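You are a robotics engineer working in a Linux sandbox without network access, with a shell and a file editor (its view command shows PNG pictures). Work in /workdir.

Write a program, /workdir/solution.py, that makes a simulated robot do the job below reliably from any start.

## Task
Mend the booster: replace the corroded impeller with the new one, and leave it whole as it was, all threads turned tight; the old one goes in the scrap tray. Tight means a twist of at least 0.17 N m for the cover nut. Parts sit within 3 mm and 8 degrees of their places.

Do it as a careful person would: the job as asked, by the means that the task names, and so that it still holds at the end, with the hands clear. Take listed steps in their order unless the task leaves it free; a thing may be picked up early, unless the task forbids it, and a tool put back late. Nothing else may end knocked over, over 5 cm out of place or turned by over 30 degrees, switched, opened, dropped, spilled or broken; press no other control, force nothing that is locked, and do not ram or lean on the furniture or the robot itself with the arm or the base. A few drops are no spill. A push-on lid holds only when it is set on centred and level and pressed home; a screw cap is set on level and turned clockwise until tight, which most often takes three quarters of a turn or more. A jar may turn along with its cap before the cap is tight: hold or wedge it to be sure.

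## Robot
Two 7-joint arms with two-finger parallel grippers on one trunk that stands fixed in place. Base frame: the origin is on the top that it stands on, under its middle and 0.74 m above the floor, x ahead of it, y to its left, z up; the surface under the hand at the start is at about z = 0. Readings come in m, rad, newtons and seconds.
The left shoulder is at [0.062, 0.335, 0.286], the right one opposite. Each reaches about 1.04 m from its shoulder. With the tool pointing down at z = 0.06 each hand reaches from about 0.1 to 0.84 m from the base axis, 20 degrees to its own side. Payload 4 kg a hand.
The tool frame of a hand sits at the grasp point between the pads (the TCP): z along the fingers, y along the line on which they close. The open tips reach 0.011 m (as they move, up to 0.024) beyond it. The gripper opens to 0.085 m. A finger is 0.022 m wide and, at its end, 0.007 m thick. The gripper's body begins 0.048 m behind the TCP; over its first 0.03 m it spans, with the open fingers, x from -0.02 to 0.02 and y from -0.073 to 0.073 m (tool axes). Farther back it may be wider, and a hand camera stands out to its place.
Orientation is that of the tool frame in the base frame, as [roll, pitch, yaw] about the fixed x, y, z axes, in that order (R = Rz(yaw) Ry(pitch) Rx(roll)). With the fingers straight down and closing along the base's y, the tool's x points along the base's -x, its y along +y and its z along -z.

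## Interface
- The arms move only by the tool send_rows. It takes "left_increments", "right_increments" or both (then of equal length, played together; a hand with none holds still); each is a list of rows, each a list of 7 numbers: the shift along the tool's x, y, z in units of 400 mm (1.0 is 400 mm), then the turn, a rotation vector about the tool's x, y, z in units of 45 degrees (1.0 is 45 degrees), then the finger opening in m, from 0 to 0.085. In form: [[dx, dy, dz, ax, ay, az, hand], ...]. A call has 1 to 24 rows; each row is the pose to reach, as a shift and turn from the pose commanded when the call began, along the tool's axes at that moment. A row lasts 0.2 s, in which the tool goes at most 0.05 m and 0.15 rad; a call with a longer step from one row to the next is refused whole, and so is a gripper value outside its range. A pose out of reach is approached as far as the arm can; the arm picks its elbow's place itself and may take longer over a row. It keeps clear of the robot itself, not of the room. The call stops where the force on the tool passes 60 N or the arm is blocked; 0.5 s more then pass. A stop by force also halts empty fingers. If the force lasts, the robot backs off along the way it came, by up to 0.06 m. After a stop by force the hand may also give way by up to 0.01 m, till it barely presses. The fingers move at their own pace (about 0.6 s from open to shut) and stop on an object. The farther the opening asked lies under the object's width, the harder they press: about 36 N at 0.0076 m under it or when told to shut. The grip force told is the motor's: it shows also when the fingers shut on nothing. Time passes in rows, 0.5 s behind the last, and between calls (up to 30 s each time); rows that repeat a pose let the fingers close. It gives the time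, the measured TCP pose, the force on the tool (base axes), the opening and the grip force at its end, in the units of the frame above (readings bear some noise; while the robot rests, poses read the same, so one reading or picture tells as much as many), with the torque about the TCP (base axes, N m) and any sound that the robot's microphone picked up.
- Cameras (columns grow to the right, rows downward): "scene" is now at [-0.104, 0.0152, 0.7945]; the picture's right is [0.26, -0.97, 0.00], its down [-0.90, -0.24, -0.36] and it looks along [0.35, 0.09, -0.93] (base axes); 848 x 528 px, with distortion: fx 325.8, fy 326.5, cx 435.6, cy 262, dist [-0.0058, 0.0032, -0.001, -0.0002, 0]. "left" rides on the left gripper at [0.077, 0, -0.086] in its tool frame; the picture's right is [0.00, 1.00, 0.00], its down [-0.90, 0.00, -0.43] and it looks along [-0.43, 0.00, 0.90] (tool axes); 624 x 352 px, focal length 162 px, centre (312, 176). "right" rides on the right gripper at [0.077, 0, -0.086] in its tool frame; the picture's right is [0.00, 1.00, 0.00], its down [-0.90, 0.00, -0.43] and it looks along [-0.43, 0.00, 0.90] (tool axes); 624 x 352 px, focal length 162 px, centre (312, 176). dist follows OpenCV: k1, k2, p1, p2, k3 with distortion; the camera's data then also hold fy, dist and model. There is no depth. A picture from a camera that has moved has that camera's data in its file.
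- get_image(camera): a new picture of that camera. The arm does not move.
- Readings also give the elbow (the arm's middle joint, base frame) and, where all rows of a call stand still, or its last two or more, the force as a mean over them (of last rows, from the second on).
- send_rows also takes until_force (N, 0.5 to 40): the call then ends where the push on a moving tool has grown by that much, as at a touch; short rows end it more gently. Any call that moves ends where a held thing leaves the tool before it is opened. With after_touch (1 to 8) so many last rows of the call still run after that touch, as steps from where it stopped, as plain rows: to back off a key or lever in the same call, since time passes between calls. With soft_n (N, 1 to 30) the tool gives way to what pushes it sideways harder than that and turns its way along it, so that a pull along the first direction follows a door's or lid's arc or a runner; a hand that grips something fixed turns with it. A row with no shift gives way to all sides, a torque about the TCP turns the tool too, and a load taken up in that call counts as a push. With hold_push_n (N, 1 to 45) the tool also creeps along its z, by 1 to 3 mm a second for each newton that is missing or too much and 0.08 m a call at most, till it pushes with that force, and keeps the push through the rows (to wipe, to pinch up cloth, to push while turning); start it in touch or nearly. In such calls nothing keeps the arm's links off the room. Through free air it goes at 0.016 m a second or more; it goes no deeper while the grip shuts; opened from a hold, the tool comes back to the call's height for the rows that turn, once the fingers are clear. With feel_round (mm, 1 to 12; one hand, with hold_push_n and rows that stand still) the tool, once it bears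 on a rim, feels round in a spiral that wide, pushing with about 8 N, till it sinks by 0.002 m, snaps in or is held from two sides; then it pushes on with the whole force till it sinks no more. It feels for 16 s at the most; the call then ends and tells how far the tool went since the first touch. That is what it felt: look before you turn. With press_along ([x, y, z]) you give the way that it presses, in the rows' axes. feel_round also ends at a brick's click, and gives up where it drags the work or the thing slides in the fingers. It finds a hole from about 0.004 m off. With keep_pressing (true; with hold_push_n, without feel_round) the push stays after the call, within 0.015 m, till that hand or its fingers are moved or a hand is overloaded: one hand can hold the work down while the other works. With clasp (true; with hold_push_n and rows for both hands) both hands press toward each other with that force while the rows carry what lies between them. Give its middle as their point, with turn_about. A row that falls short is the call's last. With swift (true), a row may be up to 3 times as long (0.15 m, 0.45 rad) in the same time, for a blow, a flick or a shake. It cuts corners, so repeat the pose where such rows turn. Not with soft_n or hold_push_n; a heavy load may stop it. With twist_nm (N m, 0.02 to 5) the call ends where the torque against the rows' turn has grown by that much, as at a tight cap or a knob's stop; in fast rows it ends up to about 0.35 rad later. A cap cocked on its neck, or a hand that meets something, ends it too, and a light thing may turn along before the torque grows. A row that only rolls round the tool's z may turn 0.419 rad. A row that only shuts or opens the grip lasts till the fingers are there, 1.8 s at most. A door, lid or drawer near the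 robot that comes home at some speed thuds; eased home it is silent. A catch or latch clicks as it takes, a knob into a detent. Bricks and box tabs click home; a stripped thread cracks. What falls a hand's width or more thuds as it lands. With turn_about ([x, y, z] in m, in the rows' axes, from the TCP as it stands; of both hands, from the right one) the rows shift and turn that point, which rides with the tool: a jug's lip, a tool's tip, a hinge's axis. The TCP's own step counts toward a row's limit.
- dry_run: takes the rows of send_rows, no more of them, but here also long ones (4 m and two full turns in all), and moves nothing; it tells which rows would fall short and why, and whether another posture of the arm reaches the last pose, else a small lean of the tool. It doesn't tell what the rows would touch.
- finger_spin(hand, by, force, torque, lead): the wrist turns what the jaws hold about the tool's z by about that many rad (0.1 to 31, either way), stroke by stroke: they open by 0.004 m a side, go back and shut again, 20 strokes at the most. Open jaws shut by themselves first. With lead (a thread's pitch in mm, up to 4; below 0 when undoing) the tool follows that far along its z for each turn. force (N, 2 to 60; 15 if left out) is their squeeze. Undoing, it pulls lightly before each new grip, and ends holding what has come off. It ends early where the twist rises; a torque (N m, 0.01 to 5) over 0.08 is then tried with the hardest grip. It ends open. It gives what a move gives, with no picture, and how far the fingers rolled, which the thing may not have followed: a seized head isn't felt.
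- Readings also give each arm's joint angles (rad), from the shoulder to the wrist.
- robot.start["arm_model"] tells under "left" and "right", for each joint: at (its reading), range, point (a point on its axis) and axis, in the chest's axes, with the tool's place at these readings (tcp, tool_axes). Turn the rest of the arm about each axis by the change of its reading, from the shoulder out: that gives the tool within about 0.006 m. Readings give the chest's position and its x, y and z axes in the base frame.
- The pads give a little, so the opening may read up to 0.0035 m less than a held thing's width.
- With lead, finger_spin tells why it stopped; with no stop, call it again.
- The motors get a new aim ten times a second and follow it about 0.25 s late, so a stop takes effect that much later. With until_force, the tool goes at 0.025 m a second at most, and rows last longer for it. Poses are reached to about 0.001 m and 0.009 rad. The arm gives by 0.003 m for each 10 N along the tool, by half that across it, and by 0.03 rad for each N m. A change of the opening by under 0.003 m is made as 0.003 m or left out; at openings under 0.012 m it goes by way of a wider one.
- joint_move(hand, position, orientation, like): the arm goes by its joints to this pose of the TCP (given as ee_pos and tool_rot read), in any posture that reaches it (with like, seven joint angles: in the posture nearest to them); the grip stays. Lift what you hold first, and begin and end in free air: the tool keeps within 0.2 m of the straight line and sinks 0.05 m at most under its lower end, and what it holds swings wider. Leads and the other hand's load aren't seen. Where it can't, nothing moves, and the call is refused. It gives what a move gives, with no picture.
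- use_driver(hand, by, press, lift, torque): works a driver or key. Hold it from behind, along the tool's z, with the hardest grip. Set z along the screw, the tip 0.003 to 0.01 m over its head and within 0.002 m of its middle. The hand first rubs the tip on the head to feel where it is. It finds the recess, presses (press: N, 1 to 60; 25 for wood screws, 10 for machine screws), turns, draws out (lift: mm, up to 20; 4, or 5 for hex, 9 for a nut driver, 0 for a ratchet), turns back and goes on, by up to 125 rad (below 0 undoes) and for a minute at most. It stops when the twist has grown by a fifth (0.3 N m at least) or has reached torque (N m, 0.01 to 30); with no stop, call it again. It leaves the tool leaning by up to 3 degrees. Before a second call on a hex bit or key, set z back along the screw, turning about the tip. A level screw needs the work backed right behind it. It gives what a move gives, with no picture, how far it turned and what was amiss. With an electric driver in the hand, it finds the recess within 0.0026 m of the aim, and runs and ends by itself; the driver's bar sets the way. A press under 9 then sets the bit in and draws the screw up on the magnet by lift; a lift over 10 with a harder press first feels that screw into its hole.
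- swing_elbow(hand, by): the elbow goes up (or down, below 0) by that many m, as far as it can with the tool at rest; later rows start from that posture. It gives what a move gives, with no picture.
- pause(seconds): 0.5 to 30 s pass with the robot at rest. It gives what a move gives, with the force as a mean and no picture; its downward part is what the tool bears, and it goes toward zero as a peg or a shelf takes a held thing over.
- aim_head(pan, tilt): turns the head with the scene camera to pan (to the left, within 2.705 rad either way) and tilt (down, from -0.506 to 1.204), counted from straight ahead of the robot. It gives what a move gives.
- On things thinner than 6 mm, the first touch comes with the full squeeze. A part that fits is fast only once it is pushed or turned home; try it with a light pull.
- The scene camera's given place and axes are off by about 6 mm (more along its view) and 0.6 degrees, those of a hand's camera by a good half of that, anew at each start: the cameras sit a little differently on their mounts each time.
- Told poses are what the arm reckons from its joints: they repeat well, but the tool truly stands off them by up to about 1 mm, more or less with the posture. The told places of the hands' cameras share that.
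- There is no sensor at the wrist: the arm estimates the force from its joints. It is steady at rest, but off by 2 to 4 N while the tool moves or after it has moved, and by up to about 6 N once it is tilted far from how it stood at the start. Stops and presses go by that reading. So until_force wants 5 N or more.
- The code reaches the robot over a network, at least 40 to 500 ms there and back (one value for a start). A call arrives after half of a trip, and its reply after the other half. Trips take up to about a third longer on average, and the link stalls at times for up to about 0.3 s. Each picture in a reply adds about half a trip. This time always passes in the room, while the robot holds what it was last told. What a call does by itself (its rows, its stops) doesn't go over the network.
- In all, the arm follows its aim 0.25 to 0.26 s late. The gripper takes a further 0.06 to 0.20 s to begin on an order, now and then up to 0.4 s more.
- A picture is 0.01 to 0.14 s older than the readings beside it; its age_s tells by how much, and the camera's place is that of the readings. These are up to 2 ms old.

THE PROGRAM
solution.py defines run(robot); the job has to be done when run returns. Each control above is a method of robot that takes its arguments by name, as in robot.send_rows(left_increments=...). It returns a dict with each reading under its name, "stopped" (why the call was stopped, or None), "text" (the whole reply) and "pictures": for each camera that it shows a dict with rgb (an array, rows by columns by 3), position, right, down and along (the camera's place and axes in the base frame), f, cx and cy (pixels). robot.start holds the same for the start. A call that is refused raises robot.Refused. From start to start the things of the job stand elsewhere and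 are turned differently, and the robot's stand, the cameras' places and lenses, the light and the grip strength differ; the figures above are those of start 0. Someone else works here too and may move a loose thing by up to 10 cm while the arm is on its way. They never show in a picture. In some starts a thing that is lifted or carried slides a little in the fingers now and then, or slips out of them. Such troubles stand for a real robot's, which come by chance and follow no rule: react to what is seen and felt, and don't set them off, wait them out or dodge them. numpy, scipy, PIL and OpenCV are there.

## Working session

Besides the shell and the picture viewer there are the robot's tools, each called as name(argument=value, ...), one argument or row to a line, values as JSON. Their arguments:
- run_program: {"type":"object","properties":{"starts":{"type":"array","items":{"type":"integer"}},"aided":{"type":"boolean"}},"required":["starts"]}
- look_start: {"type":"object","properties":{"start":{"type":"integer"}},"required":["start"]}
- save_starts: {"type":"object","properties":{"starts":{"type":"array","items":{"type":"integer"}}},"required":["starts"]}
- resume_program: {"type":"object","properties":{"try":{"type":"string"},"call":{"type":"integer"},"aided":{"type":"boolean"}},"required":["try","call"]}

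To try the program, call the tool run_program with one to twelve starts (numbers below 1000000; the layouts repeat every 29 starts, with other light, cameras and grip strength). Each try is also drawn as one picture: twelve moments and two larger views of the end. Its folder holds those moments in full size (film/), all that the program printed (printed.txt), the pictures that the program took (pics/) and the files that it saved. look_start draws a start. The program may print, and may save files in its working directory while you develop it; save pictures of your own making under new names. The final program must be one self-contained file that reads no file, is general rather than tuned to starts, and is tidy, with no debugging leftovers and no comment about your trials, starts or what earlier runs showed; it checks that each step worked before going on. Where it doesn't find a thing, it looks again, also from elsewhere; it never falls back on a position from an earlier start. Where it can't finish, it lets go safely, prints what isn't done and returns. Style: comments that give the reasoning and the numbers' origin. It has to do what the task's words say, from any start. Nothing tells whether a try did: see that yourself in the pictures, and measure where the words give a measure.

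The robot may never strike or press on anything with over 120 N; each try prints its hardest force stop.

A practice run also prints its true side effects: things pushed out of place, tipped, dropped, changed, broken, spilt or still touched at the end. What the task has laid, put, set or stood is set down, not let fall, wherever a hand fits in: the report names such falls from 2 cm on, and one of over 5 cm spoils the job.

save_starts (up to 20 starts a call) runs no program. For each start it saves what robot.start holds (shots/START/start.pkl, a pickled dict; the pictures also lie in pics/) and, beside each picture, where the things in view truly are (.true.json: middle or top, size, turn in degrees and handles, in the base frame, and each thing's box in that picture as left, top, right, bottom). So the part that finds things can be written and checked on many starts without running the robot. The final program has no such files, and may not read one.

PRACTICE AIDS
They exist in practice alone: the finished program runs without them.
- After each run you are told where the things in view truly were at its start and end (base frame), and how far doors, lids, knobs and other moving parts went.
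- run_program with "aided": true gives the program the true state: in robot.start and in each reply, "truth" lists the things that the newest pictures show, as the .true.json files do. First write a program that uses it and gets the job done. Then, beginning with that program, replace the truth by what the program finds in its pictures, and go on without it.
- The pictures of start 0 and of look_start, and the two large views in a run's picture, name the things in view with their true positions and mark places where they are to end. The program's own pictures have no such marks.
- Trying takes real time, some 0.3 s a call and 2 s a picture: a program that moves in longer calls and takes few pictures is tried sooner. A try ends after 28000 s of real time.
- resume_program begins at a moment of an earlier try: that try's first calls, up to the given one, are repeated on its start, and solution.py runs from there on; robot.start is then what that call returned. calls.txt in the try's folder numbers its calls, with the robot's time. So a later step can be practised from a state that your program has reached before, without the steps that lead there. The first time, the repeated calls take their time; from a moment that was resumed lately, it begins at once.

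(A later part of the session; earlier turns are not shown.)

View /workdir/v/m1.png

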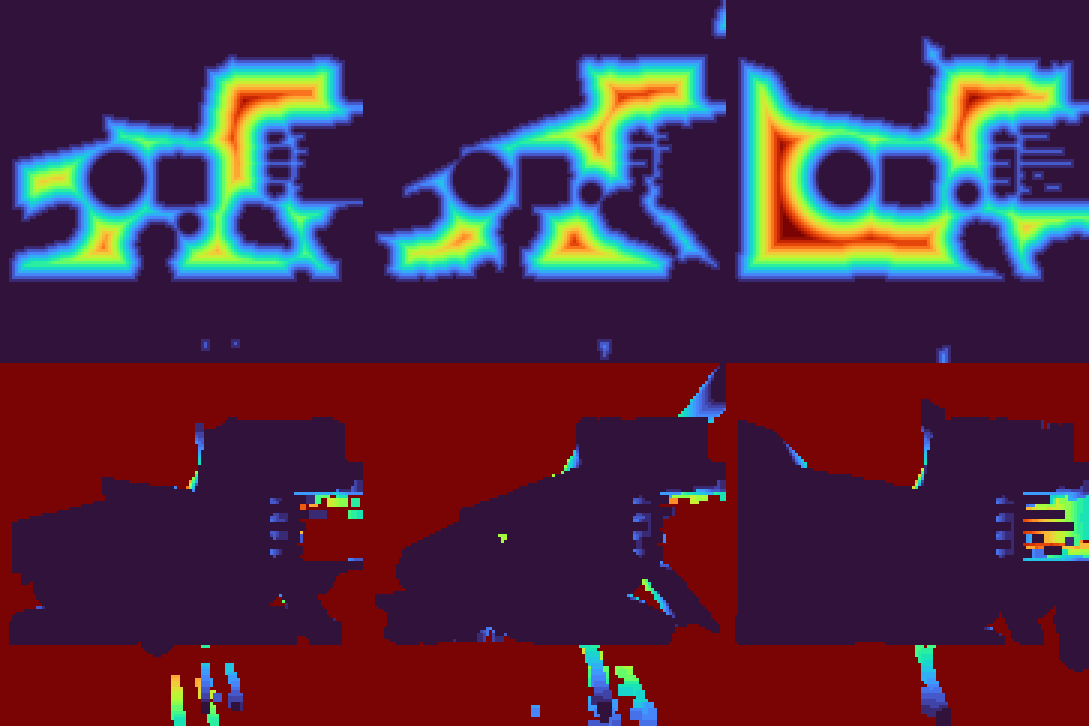

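run_program(
  starts=[3,20,5],
  aided=true,
)

```text
start 3: the program ran to its end; ended at 991 s after 498 calls; force stops 0; side effects: none; picture: runs/015_start3/film.png
truly, at the start (base frame, m): new impeller middle [0.269, -0.274, 0.012], turned -157.0 degrees; pump cover middle [0.239, -0.03, 0.166], turned -90.0 degrees; cover nut middle [0.277, -0.077, 0.167], turned -90.0 degrees; cover nut middle [0.277, 0.017, 0.167], turned -90.0 degrees; cover nut middle [0.196, -0.03, 0.167], turned -90.0 degrees; booster scrap top [0.26, 0.17, 0.004], turned -90.0 degrees; leaflet middle [0.489, 0.126, 0.133], turned -101.0 degrees; thumb nut middle [0.396, -0.342, 0.008], turned -90.0 degrees; thumb nut middle [0.339, -0.342, 0.008], turned -90.0 degrees; scrap tray middle [0.26, 0.17, 0.014], turned -90.0 degrees; thumb nut middle [0.282, -0.342, 0.008], turned -90.0 degrees; thumb nut middle [0.225, -0.342, 0.008], turned -90.0 degrees; white slat middle [0.415, -0.485, 0.033], turned -90.0 degrees; green slat middle [0.373, -0.485, 0.033], turned -90.0 degrees; white slat middle [0.331, -0.485, 0.033], turned -90.0 degrees; white slat middle [0.289, -0.485, 0.033], turned -90.0 degrees
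truly, at the end (base frame, m): new impeller middle [0.25, -0.03, 0.153], turned -91.0 degrees; pump cover middle [0.239, -0.03, 0.166], turned -90.0 degrees; cover nut middle [0.277, -0.077, 0.167], turned 138.0 degrees; cover nut middle [0.277, 0.017, 0.167], turned 125.0 degrees; cover nut middle [0.196, -0.03, 0.167], turned 74.0 degrees; corroded impeller middle [0.261, 0.167, 0.016], turned -112.0 degrees; booster scrap top [0.26, 0.17, 0.004], turned -90.0 degrees; green slat middle [0.373, -0.485, 0.033], turned -90.0 degrees; white slat middle [0.415, -0.485, 0.033], turned -90.0 degrees; white slat middle [0.331, -0.485, 0.033], turned -90.0 degrees; white slat middle [0.289, -0.485, 0.033], turned -90.0 degrees; green slat middle [0.247, -0.485, 0.033], turned -90.0 degrees; thumb nut middle [0.396, -0.342, 0.008], turned -90.0 degrees; slat board middle [0.31, -0.485, 0.009], turned -90.0 degrees; thumb nut middle [0.339, -0.342, 0.008], turned -90.0 degrees; white slat middle [0.205, -0.485, 0.033], turned -90.0 degrees
!! 306 check_hold the second nut slid in the fingers
!! 401 check_hold the third nut slid in the fingers
The booster is mended.
clock 990.8

start 20: the program ran to its end; ended at 525 s after 247 calls; force stops 0; side effects: none; picture: runs/015_start20/film.png
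truly, at the start (base frame, m): new impeller middle [0.127, -0.006, 0.012], turned -10.0 degrees; pump cover middle [0.239, -0.03, 0.166], turned -90.0 degrees; cover nut middle [0.277, -0.077, 0.167], turned -90.0 degrees; cover nut middle [0.277, 0.017, 0.167], turned -90.0 degrees; cover nut middle [0.196, -0.03, 0.167], turned -90.0 degrees; booster scrap top [0.26, 0.17, 0.004], turned -90.0 degrees; leaflet middle [0.475, 0.177, 0.133], turned -97.0 degrees; thumb nut middle [0.339, -0.342, 0.008], turned -90.0 degrees; thumb nut middle [0.396, -0.342, 0.008], turned -90.0 degrees; thumb nut middle [0.282, -0.342, 0.008], turned -90.0 degrees; thumb nut middle [0.225, -0.342, 0.008], turned -90.0 degrees; scrap tray middle [0.26, 0.17, 0.014], turned -90.0 degrees
truly, at the end (base frame, m): new impeller middle [0.25, -0.03, 0.153], turned -92.0 degrees; pump cover middle [0.493, -0.155, 0.016], turned -125.0 degrees; cover nut middle [0.381, -0.161, 0.009], turned -49.0 degrees; cover nut middle [0.32, -0.209, 0.009], turned 80.0 degrees; cover nut middle [0.139, 0.09, 0.009], turned -127.0 degrees; corroded impeller middle [0.259, 0.17, 0.016], turned -111.0 degrees; booster scrap top [0.26, 0.17, 0.004], turned -90.0 degrees; green slat middle [0.373, -0.485, 0.033], turned -90.0 degrees; white slat middle [0.415, -0.485, 0.033], turned -90.0 degrees; white slat middle [0.331, -0.485, 0.033], turned -90.0 degrees; white slat middle [0.289, -0.485, 0.033], turned -90.0 degrees; green slat middle [0.247, -0.485, 0.033], turned -90.0 degrees; thumb nut middle [0.396, -0.342, 0.008], turned -90.0 degrees; slat board middle [0.31, -0.485, 0.009], turned -90.0 degrees; thumb nut middle [0.339, -0.342, 0.008], turned -90.0 degrees; leaflet middle [0.475, 0.177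, 0.133], turned -97.0 degrees
!! 185 check_hold the new impeller slid in the fingers
!! 214 pick the cover does not lie upright
!! 219 pick the cover does not lie upright
!! 224 pick the cover does not lie upright
!! 229 pick the cover does not lie upright
!! 234 pick the cover does not lie upright
!! 239 pick the cover does not lie upright
!! 244 pick the cover does not lie upright
Stopped, as the cover does not lie upright. Not done: fit the cover; screw the first nut tight; screw the second nut tight; screw the third nut tight
clock 525.1

start 5: the program ran to its end; ended at 568 s after 241 calls; force stops 0; side effects: none; picture: runs/015_start5/film.png
truly, at the start (base frame, m): new impeller middle [0.11, -0.239, 0.012], turned 98.0 degrees; pump cover middle [0.139, -0.08, 0.166], turned -90.0 degrees; cover nut middle [0.177, -0.127, 0.167], turned -90.0 degrees; cover nut middle [0.177, -0.033, 0.167], turned -90.0 degrees; cover nut middle [0.096, -0.08, 0.167], turned -90.0 degrees; booster scrap top [0.16, 0.12, 0.004], turned -90.0 degrees; leaflet middle [0.434, 0.038, 0.133], turned -70.0 degrees; white slat middle [0.315, -0.535, 0.033], turned -90.0 degrees; green slat middle [0.273, -0.535, 0.033], turned -90.0 degrees; white slat middle [0.231, -0.535, 0.033], turned -90.0 degrees; white slat middle [0.189, -0.535, 0.033], turned -90.0 degrees; thumb nut middle [0.296, -0.392, 0.008], turned -90.0 degrees; slat board middle [0.21, -0.535, 0.009], turned -90.0 degrees; green slat middle [0.147, -0.535, 0.033], turned -90.0 degrees; thumb nut middle [0.239, -0.392, 0.008], turned -90.0 degrees; thumb nut middle [0.182, -0.392, 0.008], turned -90.0 degrees
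truly, at the end (base frame, m): new impeller middle [0.15, -0.08, 0.153], turned 90.0 degrees; pump cover middle [0.445, -0.37, 0.016], turned 143.0 degrees; cover nut middle [0.301, -0.169, 0.009], turned -57.0 degrees; cover nut middle [0.331, -0.228, 0.009], turned -76.0 degrees; cover nut middle [0.361, -0.289, 0.009], turned -102.0 degrees; corroded impeller middle [0.162, 0.121, 0.016], turned -103.0 degrees; booster scrap top [0.16, 0.12, 0.004], turned -90.0 degrees; white slat middle [0.315, -0.535, 0.033], turned -90.0 degrees; green slat middle [0.273, -0.535, 0.033], turned -90.0 degrees; thumb nut middle [0.296, -0.392, 0.008], turned -90.0 degrees; white slat middle [0.231, -0.535, 0.033], turned -90.0 degrees; thumb nut middle [0.239, -0.392, 0.008], turned -90.0 degrees
!! 179 check_hold the new impeller slid in the fingers
!! 208 pick the cover does not lie upright
!! 213 pick the cover does not lie upright
!! 218 pick the cover does not lie upright
!! 223 pick the cover does not lie upright
!! 228 pick the cover does not lie upright
!! 233 pick the cover does not lie upright
!! 238 pick the cover does not lie upright
Stopped, as the cover does not lie upright. Not done: fit the cover; screw the first nut tight; screw the second nut tight; screw the third nut tight
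clock 567.9
```

```bash
cd /workdir/runs && for s in 3 20 5; do echo == $s; grep -E "measure|calibrate|< spot_again|< plan_grasp|< stroke" 015_start$s/log.txt | cut -c1-170 | sed 's/  */ /g' | head -42; done | awk '!seen[$0]++' | grep -v "spot_again" | head -90
```

```text
== 3
 13 22.3 calibrate (array([ 0.249 , -0.0303, 0. ]), np.float64(1.0462022913025162), array([ 0.0006, -0.0008, 0.0045, 0.001 , -0.0002, -0.0003]), np.float64(0.09
 23 37.6 < stroke (-1.102,3.398) 
 56 143.5 < stroke (-1.381,3.119) 
 91 249.7 < stroke (-1.234,3.266) 
 134 363.6 measure cover c=0.40 d [-0.61 -0.5 ] dyaw -0.4 <cover [ 0.2484 -0.0312 0.1655] 179.5> TRUE d=[-1.3 -0.2 -0.5] yaw -90.0 tilt 0
 144 384.4 measure corroded impeller c=2.10 d [-0.03 0.07] dyaw -0.9 <corroded impeller [ 0.249 -0.0303 0.153 ] 359.1> TRUE d=[-1. -0.3 0. ] yaw -90.0 tilt 0
 151 391.9 measure corroded impeller c=1.70 d [-0.73 -0.07] dyaw 0.2 <corroded impeller [ 0.2485 -0.0304 0.153 ] 360.2> TRUE d=[-1.5 -0.4 -0. ] yaw -90.0 tilt 0
 161 406.3 < plan_grasp ([ 0.268 -0.265 0.036] h1.05 l-0.35) 
 163 411.6 measure new impeller c=1.69 d [-2.79 -5.11] dyaw 19.0 <new impeller [ 0.2678 -0.2747 0.0115] 19.0> TRUE d=[-1.2 -0.7 -0.5] yaw -157.0 tilt 0
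 175 428.5 < plan_grasp ([ 0.489 -0.329 0.036] h0.01 l0.00) 
 177 431.9 measure new impeller c=1.89 d [-3.91 0.57] dyaw 3.1 <new impeller [ 0.4889 -0.3289 0.0115] 20.2> TRUE d=[-1.1 0.1 -0.5] yaw -159.0 tilt 0
 184 439.4 measure new impeller c=2.21 d [ 0.17 -0.21] dyaw 1.5 <new impeller [ 0.4891 -0.3291 0.0115] 21.7> TRUE d=[-0.9 -0.1 -0.5] yaw -159.0 tilt 0
 187 447.1 measure new impeller c=1.67 d [-0.31 0.09] dyaw -1.0 <new impeller [ 0.2488 -0.0304 0.2021] 89.0> TRUE d=[-1.2 -0.4 0.1] yaw -91.0 tilt 0
 195 455.7 < plan_grasp ([ 0.45 -0.201 0.043] h-0.69 l0.00) 
 197 460.6 measure cover c=0.49 d [-3.26 2.63] dyaw 0.3 <cover [ 0.4501 -0.2008 0.0155] 140.9> TRUE d=[-1.2 1. -0.5] yaw -129.0 tilt 0
 204 467.9 measure cover c=0.70 d [ 0.21 -0.23] dyaw 0.0 <cover [ 0.45 -0.2014 0.0155] 140.9> TRUE d=[-0.3 0.3 -0.5] yaw -129.0 tilt 0
 207 475.4 measure cover c=0.58 d [-0.16 -0.22] dyaw 0.1 <cover [ 0.2487 -0.0313 0.2149] 179.6> TRUE d=[-1. -0.3 -1.1] yaw -90.0 tilt 0
 214 484.0 < stroke (-1.102,3.398) 
 215 484.0 < plan_grasp ([0.139 0.089 0.031] h1.38 l0.00) 
 217 488.6 measure first nut c=1.53 d [-0.12 2.77] dyaw 54.5 <first nut [0.1389 0.0884 0.009 ] 0.0> TRUE d=[-0.1 -0.6 0. ] yaw -18.0 tilt 0
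 224 496.0 measure first nut c=2.05 d [-0.35 0.04] dyaw 0.0 <first nut [0.1392 0.0884 0.009 ] 0.0> TRUE d=[-0.8 -0.6 -0. ] yaw -18.0 tilt 0
 227 503.0 measure first nut c=2.14 d [-0.63 -0.08] dyaw -115.3 <first nut [ 0.1954 -0.0301 0.2168] 0.0> TRUE d=[-0.6 -1.1 -0.2] yaw 97.0 tilt 0
 285 620.0 go r 12 [ 0.195 -0.0307 0.1881] h0.974 F [-0.5, 0.4, -0.3] Tz -0.19 w 0.0245 26.9 q7 -0.161 el 0.698 {'twist_nm': 0.35} stopped in row 8 (right hand): the 
 293 628.5 < stroke (-1.381,3.119) 
 294 628.5 < plan_grasp ([ 0.329 -0.201 0.031] h0.46 l0.00) 
 296 632.0 measure second nut c=1.73 d [2.05 1.1 ] dyaw 91.2 <second nut [ 0.3286 -0.2003 0.009 ] 0.0> TRUE d=[-0.4 -0.3 -0. ] yaw -55.0 tilt 0
 303 639.7 measure second nut c=1.97 d [-0.07 -0.14] dyaw 0.0 <second nut [ 0.3285 -0.2005 0.009 ] 0.0> TRUE d=[-0.5 -0.5 0. ] yaw -55.0 tilt 0
 306 647.6 measure second nut c=1.89 d [-0.76 -0.3 ] dyaw -152.4 <second nut [ 0.2754 -0.0778 0.2173] 0.0> TRUE d=[-1.6 0.2 0.3] yaw 98.0 tilt 0
 312 659.8 < stroke (-1.381,3.119) 
 313 659.8 < plan_grasp ([ 0.329 -0.199 0.031] h0.46 l0.00) 
 315 663.2 measure second nut c=1.81 d [1.7 1.23] dyaw -57.4 <second nut [ 0.3284 -0.1999 0.009 ] 0.0> TRUE d=[-0.6 0.1 -0. ] yaw 3.0 tilt 0
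 320 668.7 measure second nut c=2.10 d [-0.04 -0.1 ] dyaw 0.0 <second nut [ 0.3282 -0.1998 0.009 ] 0.0> TRUE d=[-0.8 0.2 0. ] yaw 3.0 tilt 0
 323 676.6 measure second nut c=1.94 d [-0.78 0.07] dyaw -151.7 <second nut [ 0.2746 -0.0773 0.2166] 0.0> TRUE d=[-1.4 -0.3 -0.4] yaw 155.0 tilt 0
 378 789.8 go r 12 [ 0.2755 -0.0772 0.1884] h0.572 F [-0.7, -0.7, 0.4] Tz -0.04 w 0.024 26.9 q7 -0.232 el 0.697 {'twist_nm': 0.35} stopped in row 8 (right hand): the t
 388 800.6 < stroke (-1.234,3.266) 
== 20
 13 21.0 calibrate (array([ 0.2499, -0.0303, 0. ]), np.float64(1.0446701625610106), array([-0.0009, -0.0015, 0.0035, 0.0006, 0.0057, 0.0022]), np.float64(0.12
 23 33.3 < stroke (-1.094,3.406) 
 61 149.9 < stroke (-1.374,3.126) 
 96 253.8 < stroke (-1.229,3.271) 
 147 390.7 measure cover c=0.46 d [-0.74 -0.02] dyaw -0.4 <cover [ 0.2491 -0.0308 0.1655] 179.5> TRUE d=[-1.6 0.2 -0.5] yaw -90.0 tilt 0
 157 411.0 measure corroded impeller c=1.43 d [0.63 0.21] dyaw 0.8 <corroded impeller [ 0.2505 -0.0301 0.153 ] 360.6> TRUE d=[ 0.5 -0.1 0. ] yaw -90.0 tilt 0
 163 417.1 measure corroded impeller c=0.78 d [0.34 0.67] dyaw 0.7 <corroded impeller [ 0.2501 -0.0297 0.153 ] 360.6> TRUE d=[0.1 0.3 0. ] yaw -90.0 tilt 0
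 173 430.9 < plan_grasp ([ 0.126 -0.002 0.036] h2.38 l0.00) 
 175 434.3 measure new impeller c=1.39 d [ 2.44 -2.04] dyaw -8.0 <new impeller [ 0.1263 -0.0065 0.0115] -8.0> TRUE d=[-0.7 -0.5 -0.5] yaw -10.0 tilt 0
 182 442.2 measure new impeller c=1.49 d [ 0.52 -0.29] dyaw -4.5 <new impeller [ 0.1269 -0.0067 0.0115] -12.5> TRUE d=[-0.1 0.3 -0.5] yaw -10.0 tilt 0
 185 448.4 measure new impeller c=1.68 d [ 0.37 -0.31] dyaw 6.1 <new impeller [ 0.2495 -0.0312 0.2027] -84.2> TRUE d=[ 0.5 -0.2 -0.3] yaw -88.0 tilt 0
 192 460.8 < plan_grasp ([0.09 0.16 0.036] h1.51 l0.00) 
 194 462.6 measure new impeller c=1.11 d [-0.09 -3.08] dyaw 2.4 <new impeller [0.0895 0.1604 0.0115] -60.2> TRUE d=[-0.5 0.4 -0.5] yaw -60.0 tilt 0
 201 469.5 measure new impeller c=1.43 d [ 0.13 -0.01] dyaw 0.7 <new impeller [0.0901 0.1603 0.0115] -59.5> TRUE d=[ 0.1 0.3 -0.5] yaw -60.0 tilt 0
 204 475.7 measure new impeller c=1.69 d [-0.03 0.09] dyaw -1.7 <new impeller [ 0.249 -0.0306 0.2025] -92.1> TRUE d=[-0. -0.6 -0.5] yaw -91.0 tilt 1
 212 484.0 < plan_grasp ([ 0.501 -0.161 0.043] h-0.63 l0.00) 
 214 488.4 measure cover c=0.28 d [-3.52 2.67] dyaw 0.3 None TRUE d=[ 2.3 -2.3 -0.5] yaw -125.0 tilt 0
 217 491.1 < plan_grasp ([ 0.504 -0.163 0.043] h-0.63 l0.00) 
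 219 493.0 measure cover c=0.29 d [-3.64 2.7 ] dyaw 0.6 None TRUE d=[ 2.3 -2.7 -0.5] yaw -125.0 tilt 0
 222 496.2 < plan_grasp ([ 0.504 -0.164 0.043] h-0.63 l0.00) 
 224 498.3 measure cover c=0.24 d [-3.53 3.06] dyaw 0.4 None TRUE d=[ 2.6 -2.8 -0.5] yaw -125.0 tilt 0
 227 500.8 < plan_grasp ([ 0.504 -0.164 0.043] h-0.63 l0.00) 
 229 502.7 measure cover c=0.27 d [-3.75 3.15] dyaw 0.4 None TRUE d=[ 2.3 -2.9 -0.5] yaw -125.0 tilt 0
 232 505.2 < plan_grasp ([ 0.504 -0.164 0.043] h-0.63 l0.00) 
 234 508.1 measure cover c=0.28 d [-3.46 3.04] dyaw 0.4 None TRUE d=[ 2.7 -2.7 -0.5] yaw -125.0 tilt 0
 237 511.3 < plan_grasp ([ 0.504 -0.164 0.043] h-0.63 l0.00) 
 239 513.2 measure cover c=0.27 d [-3.51 2.78] dyaw 0.6 None TRUE d=[ 2.3 -3. -0.5] yaw -125.0 tilt 0
 242 515.9 < plan_grasp ([ 0.504 -0.164 0.043] h-0.63 l0.00) 
 244 518.8 measure cover c=0.27 d [-3.22 3.25] dyaw 0.2 None TRUE d=[ 2.5 -2.9 -0.5] yaw -125.0 tilt 0
== 5
 13 25.4 calibrate (array([ 0.1502, -0.0801, 0. ]), np.float64(1.0462077126754346), array([-0.0009, 0. , 0.0007, 0.0028, -0.0018, -0.0007]), np.float64(0.04
 20 37.0 < stroke (-1.192,3.308) 
 53 166.0 < stroke (-1.050,3.450) 
 86 273.4 < stroke (-0.821,3.679) 
 127 397.1 measure cover c=0.00 d [ 0.91 -1.01] dyaw -0.2 None TRUE d=[-0.4 -0.1 -0.5] yaw -90.0 tilt 0
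 136 418.7 measure corroded impeller c=1.73 d [0.15 0.47] dyaw -0.1 <corroded impeller [ 0.1504 -0.0796 0.153 ] 359.9> TRUE d=[0.4 0.4 0. ] yaw -90.0 tilt 0
 143 426.5 measure corroded impeller c=1.32 d [-0.4 0.73] dyaw 0.3 <corroded impeller [ 0.1499 -0.0794 0.153 ] 360.3> TRUE d=[-0.1 0.6 0. ] yaw -90.0 tilt 0
 153 441.9 < plan_grasp ([ 0.121 -0.235 0.035] h0.10 l-0.65) 
 155 447.1 measure new impeller c=2.08 d [-7.66 -0.4 ] dyaw 5.4 <new impeller [ 0.11 -0.2392 0.0115] 5.4> TRUE d=[-0. -0.2 -0.5] yaw 98.0 tilt 0
 168 468.1 < plan_grasp ([ 0.291 -0.099 0.036] h-0.70 l0.00) 
 170 471.3 measure new impeller c=1.65 d [-2.26 2.93] dyaw 3.7 <new impeller [ 0.2908 -0.0985 0.0115] -66.0> TRUE d=[ 0.8 -0.5 -0.5] yaw 23.0 tilt 0
 177 479.1 measure new impeller c=2.15 d [ 0.44 -0.12] dyaw -2.3 <new impeller [ 0.2915 -0.0984 0.0115] -68.2> TRUE d=[ 0.5 -0.4 -0.5] yaw 23.0 tilt 0
 179 484.4 measure new impeller c=1.94 d [2.46 1.36] dyaw -1.2 <new impeller [ 0.153 -0.0788 0.2034] -1.1> TRUE d=[3. 1.2 3.4] yaw 90.0 tilt 1
 186 497.9 < plan_grasp ([0.191 0.271 0.036] h-0.64 l0.00) 
 188 499.9 measure new impeller c=1.75 d [-2.07 1.75] dyaw 2.5 <new impeller [0.1904 0.2706 0.0115] -62.0> TRUE d=[ 1.4 -0.4 -0.5] yaw 26.0 tilt 0
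 195 507.7 measure new impeller c=1.79 d [ 0.58 -0.15] dyaw -2.6 <new impeller [0.1909 0.2702 0.0115] -64.6> TRUE d=[ 1.9 -0.8 -0.5] yaw 26.0 tilt 0
 198 515.0 measure new impeller c=1.81 d [-0.13 0.3 ] dyaw -1.2 <new impeller [ 0.1508 -0.0803 0.2034] -1.2> TRUE d=[ 0.8 -0.3 0.4] yaw 90.0 tilt 0
 206 523.9 < plan_grasp ([ 0.439 -0.379 0.043] h-0.12 l0.00) 
 208 528.6 measure cover c=0.20 d [-4.51 0.55] dyaw -0.1 None TRUE d=[ 4.2 -1.1 -0.5] yaw 143.0 tilt 0
 211 531.6 < plan_grasp ([ 0.443 -0.38 0.043] h-0.12 l0.00) 
 213 534.0 measure cover c=0.23 d [-5.14 0.82] dyaw -0.2 None TRUE d=[ 4.2 -1.3 -0.5] yaw 143.0 tilt 0
 216 537.0 < plan_grasp ([ 0.443 -0.38 0.043] h-0.12 l0.00) 
 218 539.3 measure cover c=0.21 d [-4.72 0.78] dyaw 0.2 None TRUE d=[ 4.3 -1.3 -0.5] yaw 143.0 tilt 0
```

```bash
cd /workdir/runs && awk '/> start_nut/{c++} c==1' 015_start3/log.txt | sed 's/  */ /g' | cut -c1-175 | grep -E "go|tight|free" | head -62
```

```text
 216 488.6 go r 18 [0.1382 0.0882 0.0912] h1.386 F [-0.2, -0.4, -0.6] Tz -0.1 w 0.0491 0.0 q7 -0.766 el 0.576 
 218 490.0 go r 1 [0.1395 0.088 0.0604] h1.386 F [-0.5, -1.7, -0.3] Tz 0.03 w 0.0491 0.1 q7 -0.812 el 0.5629 
 219 490.8 go r 1 [0.1386 0.0894 0.0605] h1.377 F [-0.3, -1.8, 0.3] Tz 0.05 w 0.0491 0.0 q7 -0.827 el 0.5641 
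 220 491.7 go r 1 [0.1386 0.0881 0.0614] h1.377 F [-0.1, -0.1, 0.0] Tz -0.1 w 0.0491 0.0 q7 -0.819 el 0.5638 
 221 492.5 go r 1 [0.1395 0.088 0.0615] h1.386 F [0.0, 0.2, -0.5] Tz -0.16 w 0.0491 0.0 q7 -0.81 el 0.5639 
 222 494.8 go r 8 [0.1388 0.0877 0.0304] h1.386 F [-1.1, -0.3, 0.7] Tz 0.08 w 0.0491 0.0 q7 -0.867 el 0.546 {'until_force': 10}
 223 496.0 go r 1 [0.1396 0.0884 0.0302] h1.386 F [0.0, -0.5, 0.2] Tz 0.03 w 0.0248 28.7 q7 -0.866 el 0.546 
 225 501.1 go r 21 [0.1843 0.003 0.2392] h2.861 F [0.0, -0.4, -1.2] Tz 0.02 w 0.0248 28.6 q7 0.702 el 0.5669 
 226 503.0 go r 6 [ 0.1957 -0.0297 0.238 ] h-2.884 F [-0.5, 0.2, -0.9] Tz -0.03 w 0.0248 28.7 q7 1.141 el 0.53 
 228 504.3 go r 2 [ 0.1937 -0.0299 0.202 ] h-2.883 F [-1.1, 0.1, -1.0] Tz 0.11 w 0.0248 29.0 q7 1.101 el 0.516 
 229 505.1 go r 1 [ 0.195 -0.0302 0.2025] h-2.883 F [-1.1, -0.1, -0.8] Tz 0.05 w 0.0248 28.9 q7 1.105 el 0.517 
 230 506.0 go r 1 [ 0.195 -0.0302 0.2024] h-2.883 F [-1.4, -0.2, 0.1] Tz -0.09 w 0.0248 28.0 q7 1.108 el 0.515 
 231 506.8 go r 1 [ 0.195 -0.0292 0.2019] h-2.892 F [-0.8, 0.0, -1.1] Tz -0.06 w 0.0248 28.6 q7 1.094 el 0.5181 
 232 508.2 go r 3 [ 0.1952 -0.0307 0.1944] h-2.892 F [1.6, -1.1, 0.5] Tz -0.04 w 0.0245 28.0 q7 1.073 el 0.511 {'until_force': 6} stopped in row 3 (right hand): the force on t
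 233 509.1 go r 1 [ 0.1952 -0.0307 0.1944] h-2.892 F [0.8, -4.0, 3.2] Tz -0.04 w 0.0245 28.2 q7 1.075 el 0.511 
 234 513.2 go r 12 [ 0.1959 -0.0308 0.1925] h-1.110 F [3.2, -5.9, -1.2] Tz 0.05 w 0.0245 28.1 q7 -1.707 el 0.6741 
 235 514.0 go r 1 [ 0.1959 -0.0308 0.1925] h-1.112 F [2.2, -4.4, -3.7] Tz 0.06 w 0.0245 27.8 q7 -1.709 el 0.6741 
 235 514.0 > comes_free
 236 514.9 go r 1 [ 0.1959 -0.0308 0.1926] h-1.112 F [4.0, -1.7, -15.2] Tz 0.06 w 0.0245 27.3 q7 -1.71 el 0.6741 
 237 515.7 go r 1 [ 0.1959 -0.0308 0.1926] h-1.112 F [2.2, -4.4, -3.6] Tz 0.06 w 0.0245 27.6 q7 -1.71 el 0.6741 
 237 515.7 < comes_free False 
 238 521.0 go r 13 [ 0.1952 -0.0292 0.1943] h-2.874 F [-2.1, -1.4, 0.3] Tz -0.13 w 0.0384 0.0 q7 1.253 el 0.568 
 239 521.9 go r 1 [ 0.1945 -0.0308 0.1941] h-2.887 F [-0.9, -0.3, 0.2] Tz -0.09 w 0.0384 0.1 q7 1.241 el 0.571 
 240 522.8 go r 1 [ 0.1948 -0.0299 0.1941] h-2.888 F [-0.6, 0.5, 1.9] Tz -0.06 w 0.0384 0.0 q7 1.246 el 0.569 
 241 523.6 go r 1 [ 0.1948 -0.0301 0.1941] h-2.889 F [0.3, -0.3, 1.2] Tz -0.06 w 0.0384 0.1 q7 1.243 el 0.5699 
 242 524.5 go r 1 [ 0.1957 -0.0308 0.194 ] h-2.878 F [-0.6, -0.5, 0.8] Tz -0.06 w 0.0384 0.1 q7 1.253 el 0.5701 
 243 529.1 go r 12 [ 0.1954 -0.0302 0.193 ] h-1.101 F [2.9, 1.4, 0.3] Tz -0.11 w 0.0248 28.3 q7 -1.508 el 0.648 {'twist_nm': 0.35}
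 244 533.5 go r 12 [ 0.1962 -0.0304 0.1942] h-2.880 F [0.1, -1.1, -1.1] Tz -0.04 w 0.0388 0.0 q7 1.253 el 0.5679 
 245 534.4 go r 1 [ 0.1947 -0.0304 0.1931] h-2.885 F [0.9, -1.3, -0.5] Tz -0.15 w 0.0388 0.0 q7 1.243 el 0.5709 
 246 535.2 go r 1 [ 0.1947 -0.0307 0.194 ] h-2.885 F [-0.1, -0.5, -0.9] Tz 0.05 w 0.0388 0.0 q7 1.246 el 0.57 
 247 536.1 go r 1 [ 0.1946 -0.0303 0.1929] h-2.885 F [0.4, 0.2, 0.0] Tz -0.13 w 0.0388 0.0 q7 1.243 el 0.5699 
 248 537.0 go r 1 [ 0.1949 -0.0295 0.1939] h-2.885 F [-0.7, -1.5, -0.4] Tz -0.03 w 0.0388 0.0 q7 1.248 el 0.5701 
 249 541.5 go r 12 [ 0.1956 -0.0302 0.193 ] h-1.110 F [3.9, -2.9, 0.5] Tz -0.01 w 0.0245 32.4 q7 -1.511 el 0.6461 {'twist_nm': 0.35}
 250 546.9 go r 12 [ 0.1951 -0.03 0.1931] h-2.875 F [-0.7, -1.3, 0.1] Tz 0.06 w 0.0384 0.1 q7 1.246 el 0.5671 
 251 547.7 go r 1 [ 0.1955 -0.0299 0.1934] h-2.885 F [0.4, 0.1, 0.2] Tz -0.02 w 0.0384 0.2 q7 1.244 el 0.5669 
 252 548.7 go r 1 [ 0.1943 -0.0309 0.192 ] h-2.885 F [0.1, -0.5, -0.9] Tz 0.1 w 0.0384 0.0 q7 1.236 el 0.5679 
 253 549.7 go r 1 [ 0.1954 -0.03 0.193 ] h-2.885 F [-1.2, -0.1, -0.4] Tz 0.02 w 0.0384 0.0 q7 1.241 el 0.5679 
 254 550.6 go r 1 [ 0.1947 -0.0304 0.1926] h-2.885 F [-0.6, -0.2, -1.3] Tz -0.03 w 0.0384 0.1 q7 1.237 el 0.5689 
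 255 555.2 go r 12 [ 0.1958 -0.0305 0.1917] h-1.111 F [3.4, -1.3, 0.0] Tz -0.12 w 0.0248 28.9 q7 -1.503 el 0.6419 {'twist_nm': 0.35}
 256 560.7 go r 12 [ 0.1952 -0.0306 0.1925] h-2.873 F [-1.0, -0.6, -1.4] Tz -0.03 w 0.0388 0.1 q7 1.251 el 0.5668 
 257 561.6 go r 1 [ 0.1945 -0.0305 0.1917] h-2.883 F [-0.6, -1.1, -0.5] Tz -0.04 w 0.0388 0.1 q7 1.241 el 0.568 
 258 562.4 go r 1 [ 0.1944 -0.0306 0.1922] h-2.892 F [0.7, -0.6, -0.3] Tz -0.03 w 0.0388 0.0 q7 1.23 el 0.569 
 259 563.3 go r 1 [ 0.1957 -0.0296 0.1922] h-2.883 F [-1.2, -0.6, -0.6] Tz 0.05 w 0.0388 0.2 q7 1.25 el 0.5658 
 260 564.1 go r 1 [ 0.1953 -0.0305 0.1919] h-2.883 F [-0.3, -0.1, -0.4] Tz -0.05 w 0.0388 0.0 q7 1.244 el 0.568 
 261 569.1 go r 12 [ 0.1956 -0.0299 0.1907] h-1.108 F [3.7, -2.0, -0.2] Tz -0.05 w 0.0248 33.0 q7 -1.51 el 0.643 {'twist_nm': 0.35}
 262 574.5 go r 12 [ 0.1951 -0.0302 0.1911] h-2.873 F [0.3, 0.7, -1.0] Tz -0.03 w 0.0388 0.0 q7 1.241 el 0.5661 
 263 575.3 go r 1 [ 0.1948 -0.0298 0.1913] h-2.889 F [-0.2, -1.2, 0.3] Tz -0.01 w 0.0388 0.0 q7 1.232 el 0.5671 
 264 576.2 go r 1 [ 0.1949 -0.03 0.1913] h-2.889 F [-0.1, -1.2, 0.3] Tz -0.02 w 0.0388 0.0 q7 1.232 el 0.5671 
 265 577.0 go r 1 [ 0.1948 -0.0309 0.1927] h-2.882 F [0.1, -0.8, -1.2] Tz -0.09 w 0.0388 0.0 q7 1.239 el 0.5669 
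 266 577.9 go r 1 [ 0.1952 -0.0295 0.1909] h-2.880 F [-0.6, -1.5, 0.2] Tz -0.04 w 0.0388 0.0 q7 1.239 el 0.5661 
 267 582.4 go r 12 [ 0.1958 -0.0304 0.1895] h-1.105 F [2.6, -0.1, 0.4] Tz 0.02 w 0.0245 33.5 q7 -1.492 el 0.6441 {'twist_nm': 0.35}
 268 587.1 go r 12 [ 0.1958 -0.0302 0.1901] h-2.884 F [-0.2, -0.5, 0.3] Tz 0.1 w 0.0384 0.1 q7 1.236 el 0.5649 
 269 588.0 go r 1 [ 0.1949 -0.0303 0.1903] h-2.882 F [-0.9, -1.7, 0.1] Tz -0.02 w 0.0384 0.1 q7 1.239 el 0.5649 
 270 588.8 go r 1 [ 0.1948 -0.0303 0.1903] h-2.881 F [-0.6, -1.0, 0.3] Tz -0.03 w 0.0384 0.0 q7 1.234 el 0.566 
 271 589.7 go r 1 [ 0.1948 -0.0304 0.1915] h-2.890 F [-0.8, 0.3, -0.1] Tz -0.08 w 0.0384 0.0 q7 1.234 el 0.566 
 272 590.5 go r 1 [ 0.1946 -0.0305 0.1903] h-2.882 F [-1.1, 0.0, 0.0] Tz -0.05 w 0.0384 0.1 q7 1.23 el 0.5671 
 273 595.2 go r 12 [ 0.1955 -0.0305 0.1892] h-1.108 F [4.0, -2.0, -0.4] Tz 0.0 w 0.0248 29.5 q7 -1.504 el 0.644 {'twist_nm': 0.35}
 274 600.6 go r 12 [ 0.1957 -0.0298 0.1897] h-2.873 F [-1.5, -0.4, -0.8] Tz -0.02 w 0.0388 0.1 q7 1.237 el 0.5639 
 275 601.4 go r 1 [ 0.1942 -0.0302 0.1897] h-2.883 F [-0.4, 0.0, -0.4] Tz -0.03 w 0.0388 0.0 q7 1.229 el 0.5651 
 276 602.3 go r 1 [ 0.1953 -0.0304 0.1907] h-2.883 F [0.1, -0.1, 0.4] Tz -0.03 w 0.0388 0.1 q7 1.234 el 0.5659 
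 277 603.1 go r 1 [ 0.1951 -0.0307 0.1895] h-2.894 F [-0.6, 0.0, 1.1] Tz -0.11 w 0.0388 0.2 q7 1.22 el 0.5658 
 278 604.0 go r 1 [ 0.1951 -0.0303 0.1898] h-2.883 F [-0.5, 0.7, 0.6] Tz -0.05 w 0.0388 0.0 q7 1.237 el 0.5639 
```

```bash
cd /workdir; ls; wc -l src/* dev/*.py; cat build.sh; cat src/a_head.py
```

```text
build.sh
core1.py
dev
lib0.py
main.py
mont.py
pics
runs
shots
solution.py
src
start0
truth_tab.py
v
   169 src/a_head.py
   229 src/b_see.py
   226 src/c_arm.py
   580 src/d_job.py
    16 dev/col.py
    18 dev/data.py
    72 dev/harness.py
  1204 dev/sol.py
    11 dev/t1.py
    10 dev/t2.py
    16 dev/t3.py
    15 dev/t4.py
    23 dev/t5.py
    24 dev/t6.py
   101 dev/vis0.py
  2714 total
#!/bin/bash
cd /workdir; cat src/[a-z]_*.py > dev/sol.py
if [ "$1" = final ]; then cp dev/sol.py solution.py; else cat dev/sol.py dev/harness.py > solution.py; fi
python3 -c "import ast;ast.parse(open('solution.py').read())" && wc -l dev/sol.py
"""Mend the booster pump: nuts off, cover off, impellers swapped, cover on, nuts tight.

The arm nearer the pump does the whole job. It first calibrates its hand camera on the
three nuts and maps the bench. Every loose part is looked at again just before it is
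gripped, measured in the hand, checked for sliding before it is fitted, and set down by
touch. Lengths are in m, angles in rad, forces in N, all in the base frame.
"""
from dataclasses import dataclass, replace

import cv2
import numpy as np
from scipy import ndimage, optimize
from scipy.spatial.transform import Rotation

UP = np.array([0.0, 0.0, 1.0])
TURN = 2 * np.pi

# The pump, as measured in rectified pictures and by touch. Heights are above the bench.
STUD_CIRCLE = 0.054     # radius on which the three studs stand
STUD_TOP = 0.166
COVER_SEAT = 0.150      # underside of the seated cover
NUT_SEAT = 0.158        # top of the cover's plate, underside of a tight nut
IMPELLER_SEAT = 0.1415  # underside of the seated impeller
BORE = 0.0084           # side of the impellers' square bore; the shaft's is 0.008
PITCH = 0.001           # of the studs' thread
THREAD_TURNS = 6.0      # from tight to free
TRAY_FLOOR = 0.004
TRAY_RIM = 0.028

# The hand and the arm.
WIDE = 0.085            # full opening
PAD_SPOT = 0.0185       # parts are held this far beyond the TCP, 5 mm short of the tips
WRIST = 0.309           # from the TCP back to the middle of the wrist (arm model)
REACH = (0.265, 0.70)   # from shoulder to wrist, set by the range of the elbow
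TWIST = 2.3             # heading either side of neutral; joint 7 ends at 3.05
HOVER = 0.06            # the last look at a part is taken this far above its grasp
OVERVIEW = 0.34         # TCP height for wide looks; the leaflets are 0.265 high


@dataclass(frozen=True)
class Kind:
    """What the program knows of one sort of part when it lies upright."""
    colour: str
    radius: float   # of its footprint
    body: float     # radius of the patch of colour that it is found by
    height: float
    width: float    # of what the fingers take: the nut itself, the hub, the knob
    ledge: float    # height of what the fingertips have to stay above
    hold: float     # height of the pads' spot; the tips then stay 4 mm or more over the ledge
    period: float   # it looks the same after this turn

    @property
    def loose(self):
        """An opening that passes over it with 7 mm to spare on either side."""
        return self.width + 0.014

    @property
    def firm(self):
        """An opening that gives the hardest grip, which takes 7.6 mm under the width."""
        return self.width - 0.009


NUT = Kind('brass', 0.0125, 0.012, 0.018, 0.0245, 0.0, 0.0125, TURN)
COVER = Kind('blue', 0.066, 0.045, 0.031, 0.032, 0.008, 0.0245, TURN / 3)
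NEW_IMPELLER = Kind('brass', 0.029, 0.028, 0.023, 0.021, 0.007, 0.017, TURN / 4)
OLD_IMPELLER = replace(NEW_IMPELLER, colour='green')
TRAY = Kind('red', 0.085, 0.06, TRAY_RIM, 0.0, 0.0, 0.0, TURN / 2)


@dataclass(eq=False)
class Part:
    """A loose thing and where it was last seen."""
    name: str
    kind: Kind
    centre: np.ndarray = None
    yaw: float = 0.0    # of the bore's sides, or of the cover's first ear

    @property
    def base(self):
        return self.centre[2] - self.kind.height / 2

    @property
    def top(self):
        return self.centre + UP * self.kind.height / 2


class Trouble(Exception):
    """A step did not work."""


class Dropped(Trouble):
    """The part in the hand has left it."""

    def __init__(self, part):
        super().__init__(f'the {part.name} slipped out of the hand')
        self.part = part


# ---------------------------------------------------------------- geometry

def fold(angle, period=TURN):
    """The equivalent angle that is nearest to zero."""
    return (angle + period / 2) % period - period / 2


def toward(angle):
    return np.array([np.cos(angle), np.sin(angle), 0.0])


def at_height(point, z):
    return np.array([point[0], point[1], z])


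def apart(a, b):
    """Distance along the bench."""
    return np.hypot(a[..., 0] - b[..., 0], a[..., 1] - b[..., 1])


def circle(radius, count=24, first=0.0):
    angles = first + np.arange(count) * TURN / count
    return radius * np.column_stack([np.cos(angles), np.sin(angles), np.zeros(count)])


def square(side, yaw):
    """Points on the sides of a square, short of its corners, which blur."""
    edge = [(side / 2, along, 0.0) for along in np.linspace(-0.3, 0.3, 5) * BORE]
    return np.concatenate([Rotation.from_rotvec(UP * (yaw + k * TURN / 4)).apply(edge)
                           for k in range(4)])


def grid(centre, half, step):
    """A level square of points."""
    line = np.arange(-half, half + step / 2, step)
    x, y = np.meshgrid(line, line, indexing='ij')
    return centre + np.stack([x, y, np.zeros_like(x)], axis=-1)


def ramp(value, low, high):
    return np.clip((value - low) / (high - low), 0, 1)


def peak(scores):
    return np.unravel_index(np.argmax(scores), scores.shape)


@dataclass(frozen=True)
class Pose:
    """A pose of the tool, fingers down.

    The camera stands out toward `heading`, which is not wrapped, as the way that the
    wrist is wound matters. `lean` tips the tool about the closing line, camera up.
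    """
    point: np.ndarray
    heading: float
    lean: float = 0.0

    @property
    def axes(self):
        ahead, across = toward(self.heading), toward(self.heading - TURN / 4)
        cos, sin = np.cos(self.lean), np.sin(self.lean)
        return np.column_stack([cos * ahead + sin * UP, across, sin * ahead - cos * UP])

    def moved(self, shift, turn=0.0):
        return Pose(self.point + shift, self.heading + turn, self.lean)

    def at_height(self, z):
        return Pose(at_height(self.point, z), self.heading, self.lean)
```

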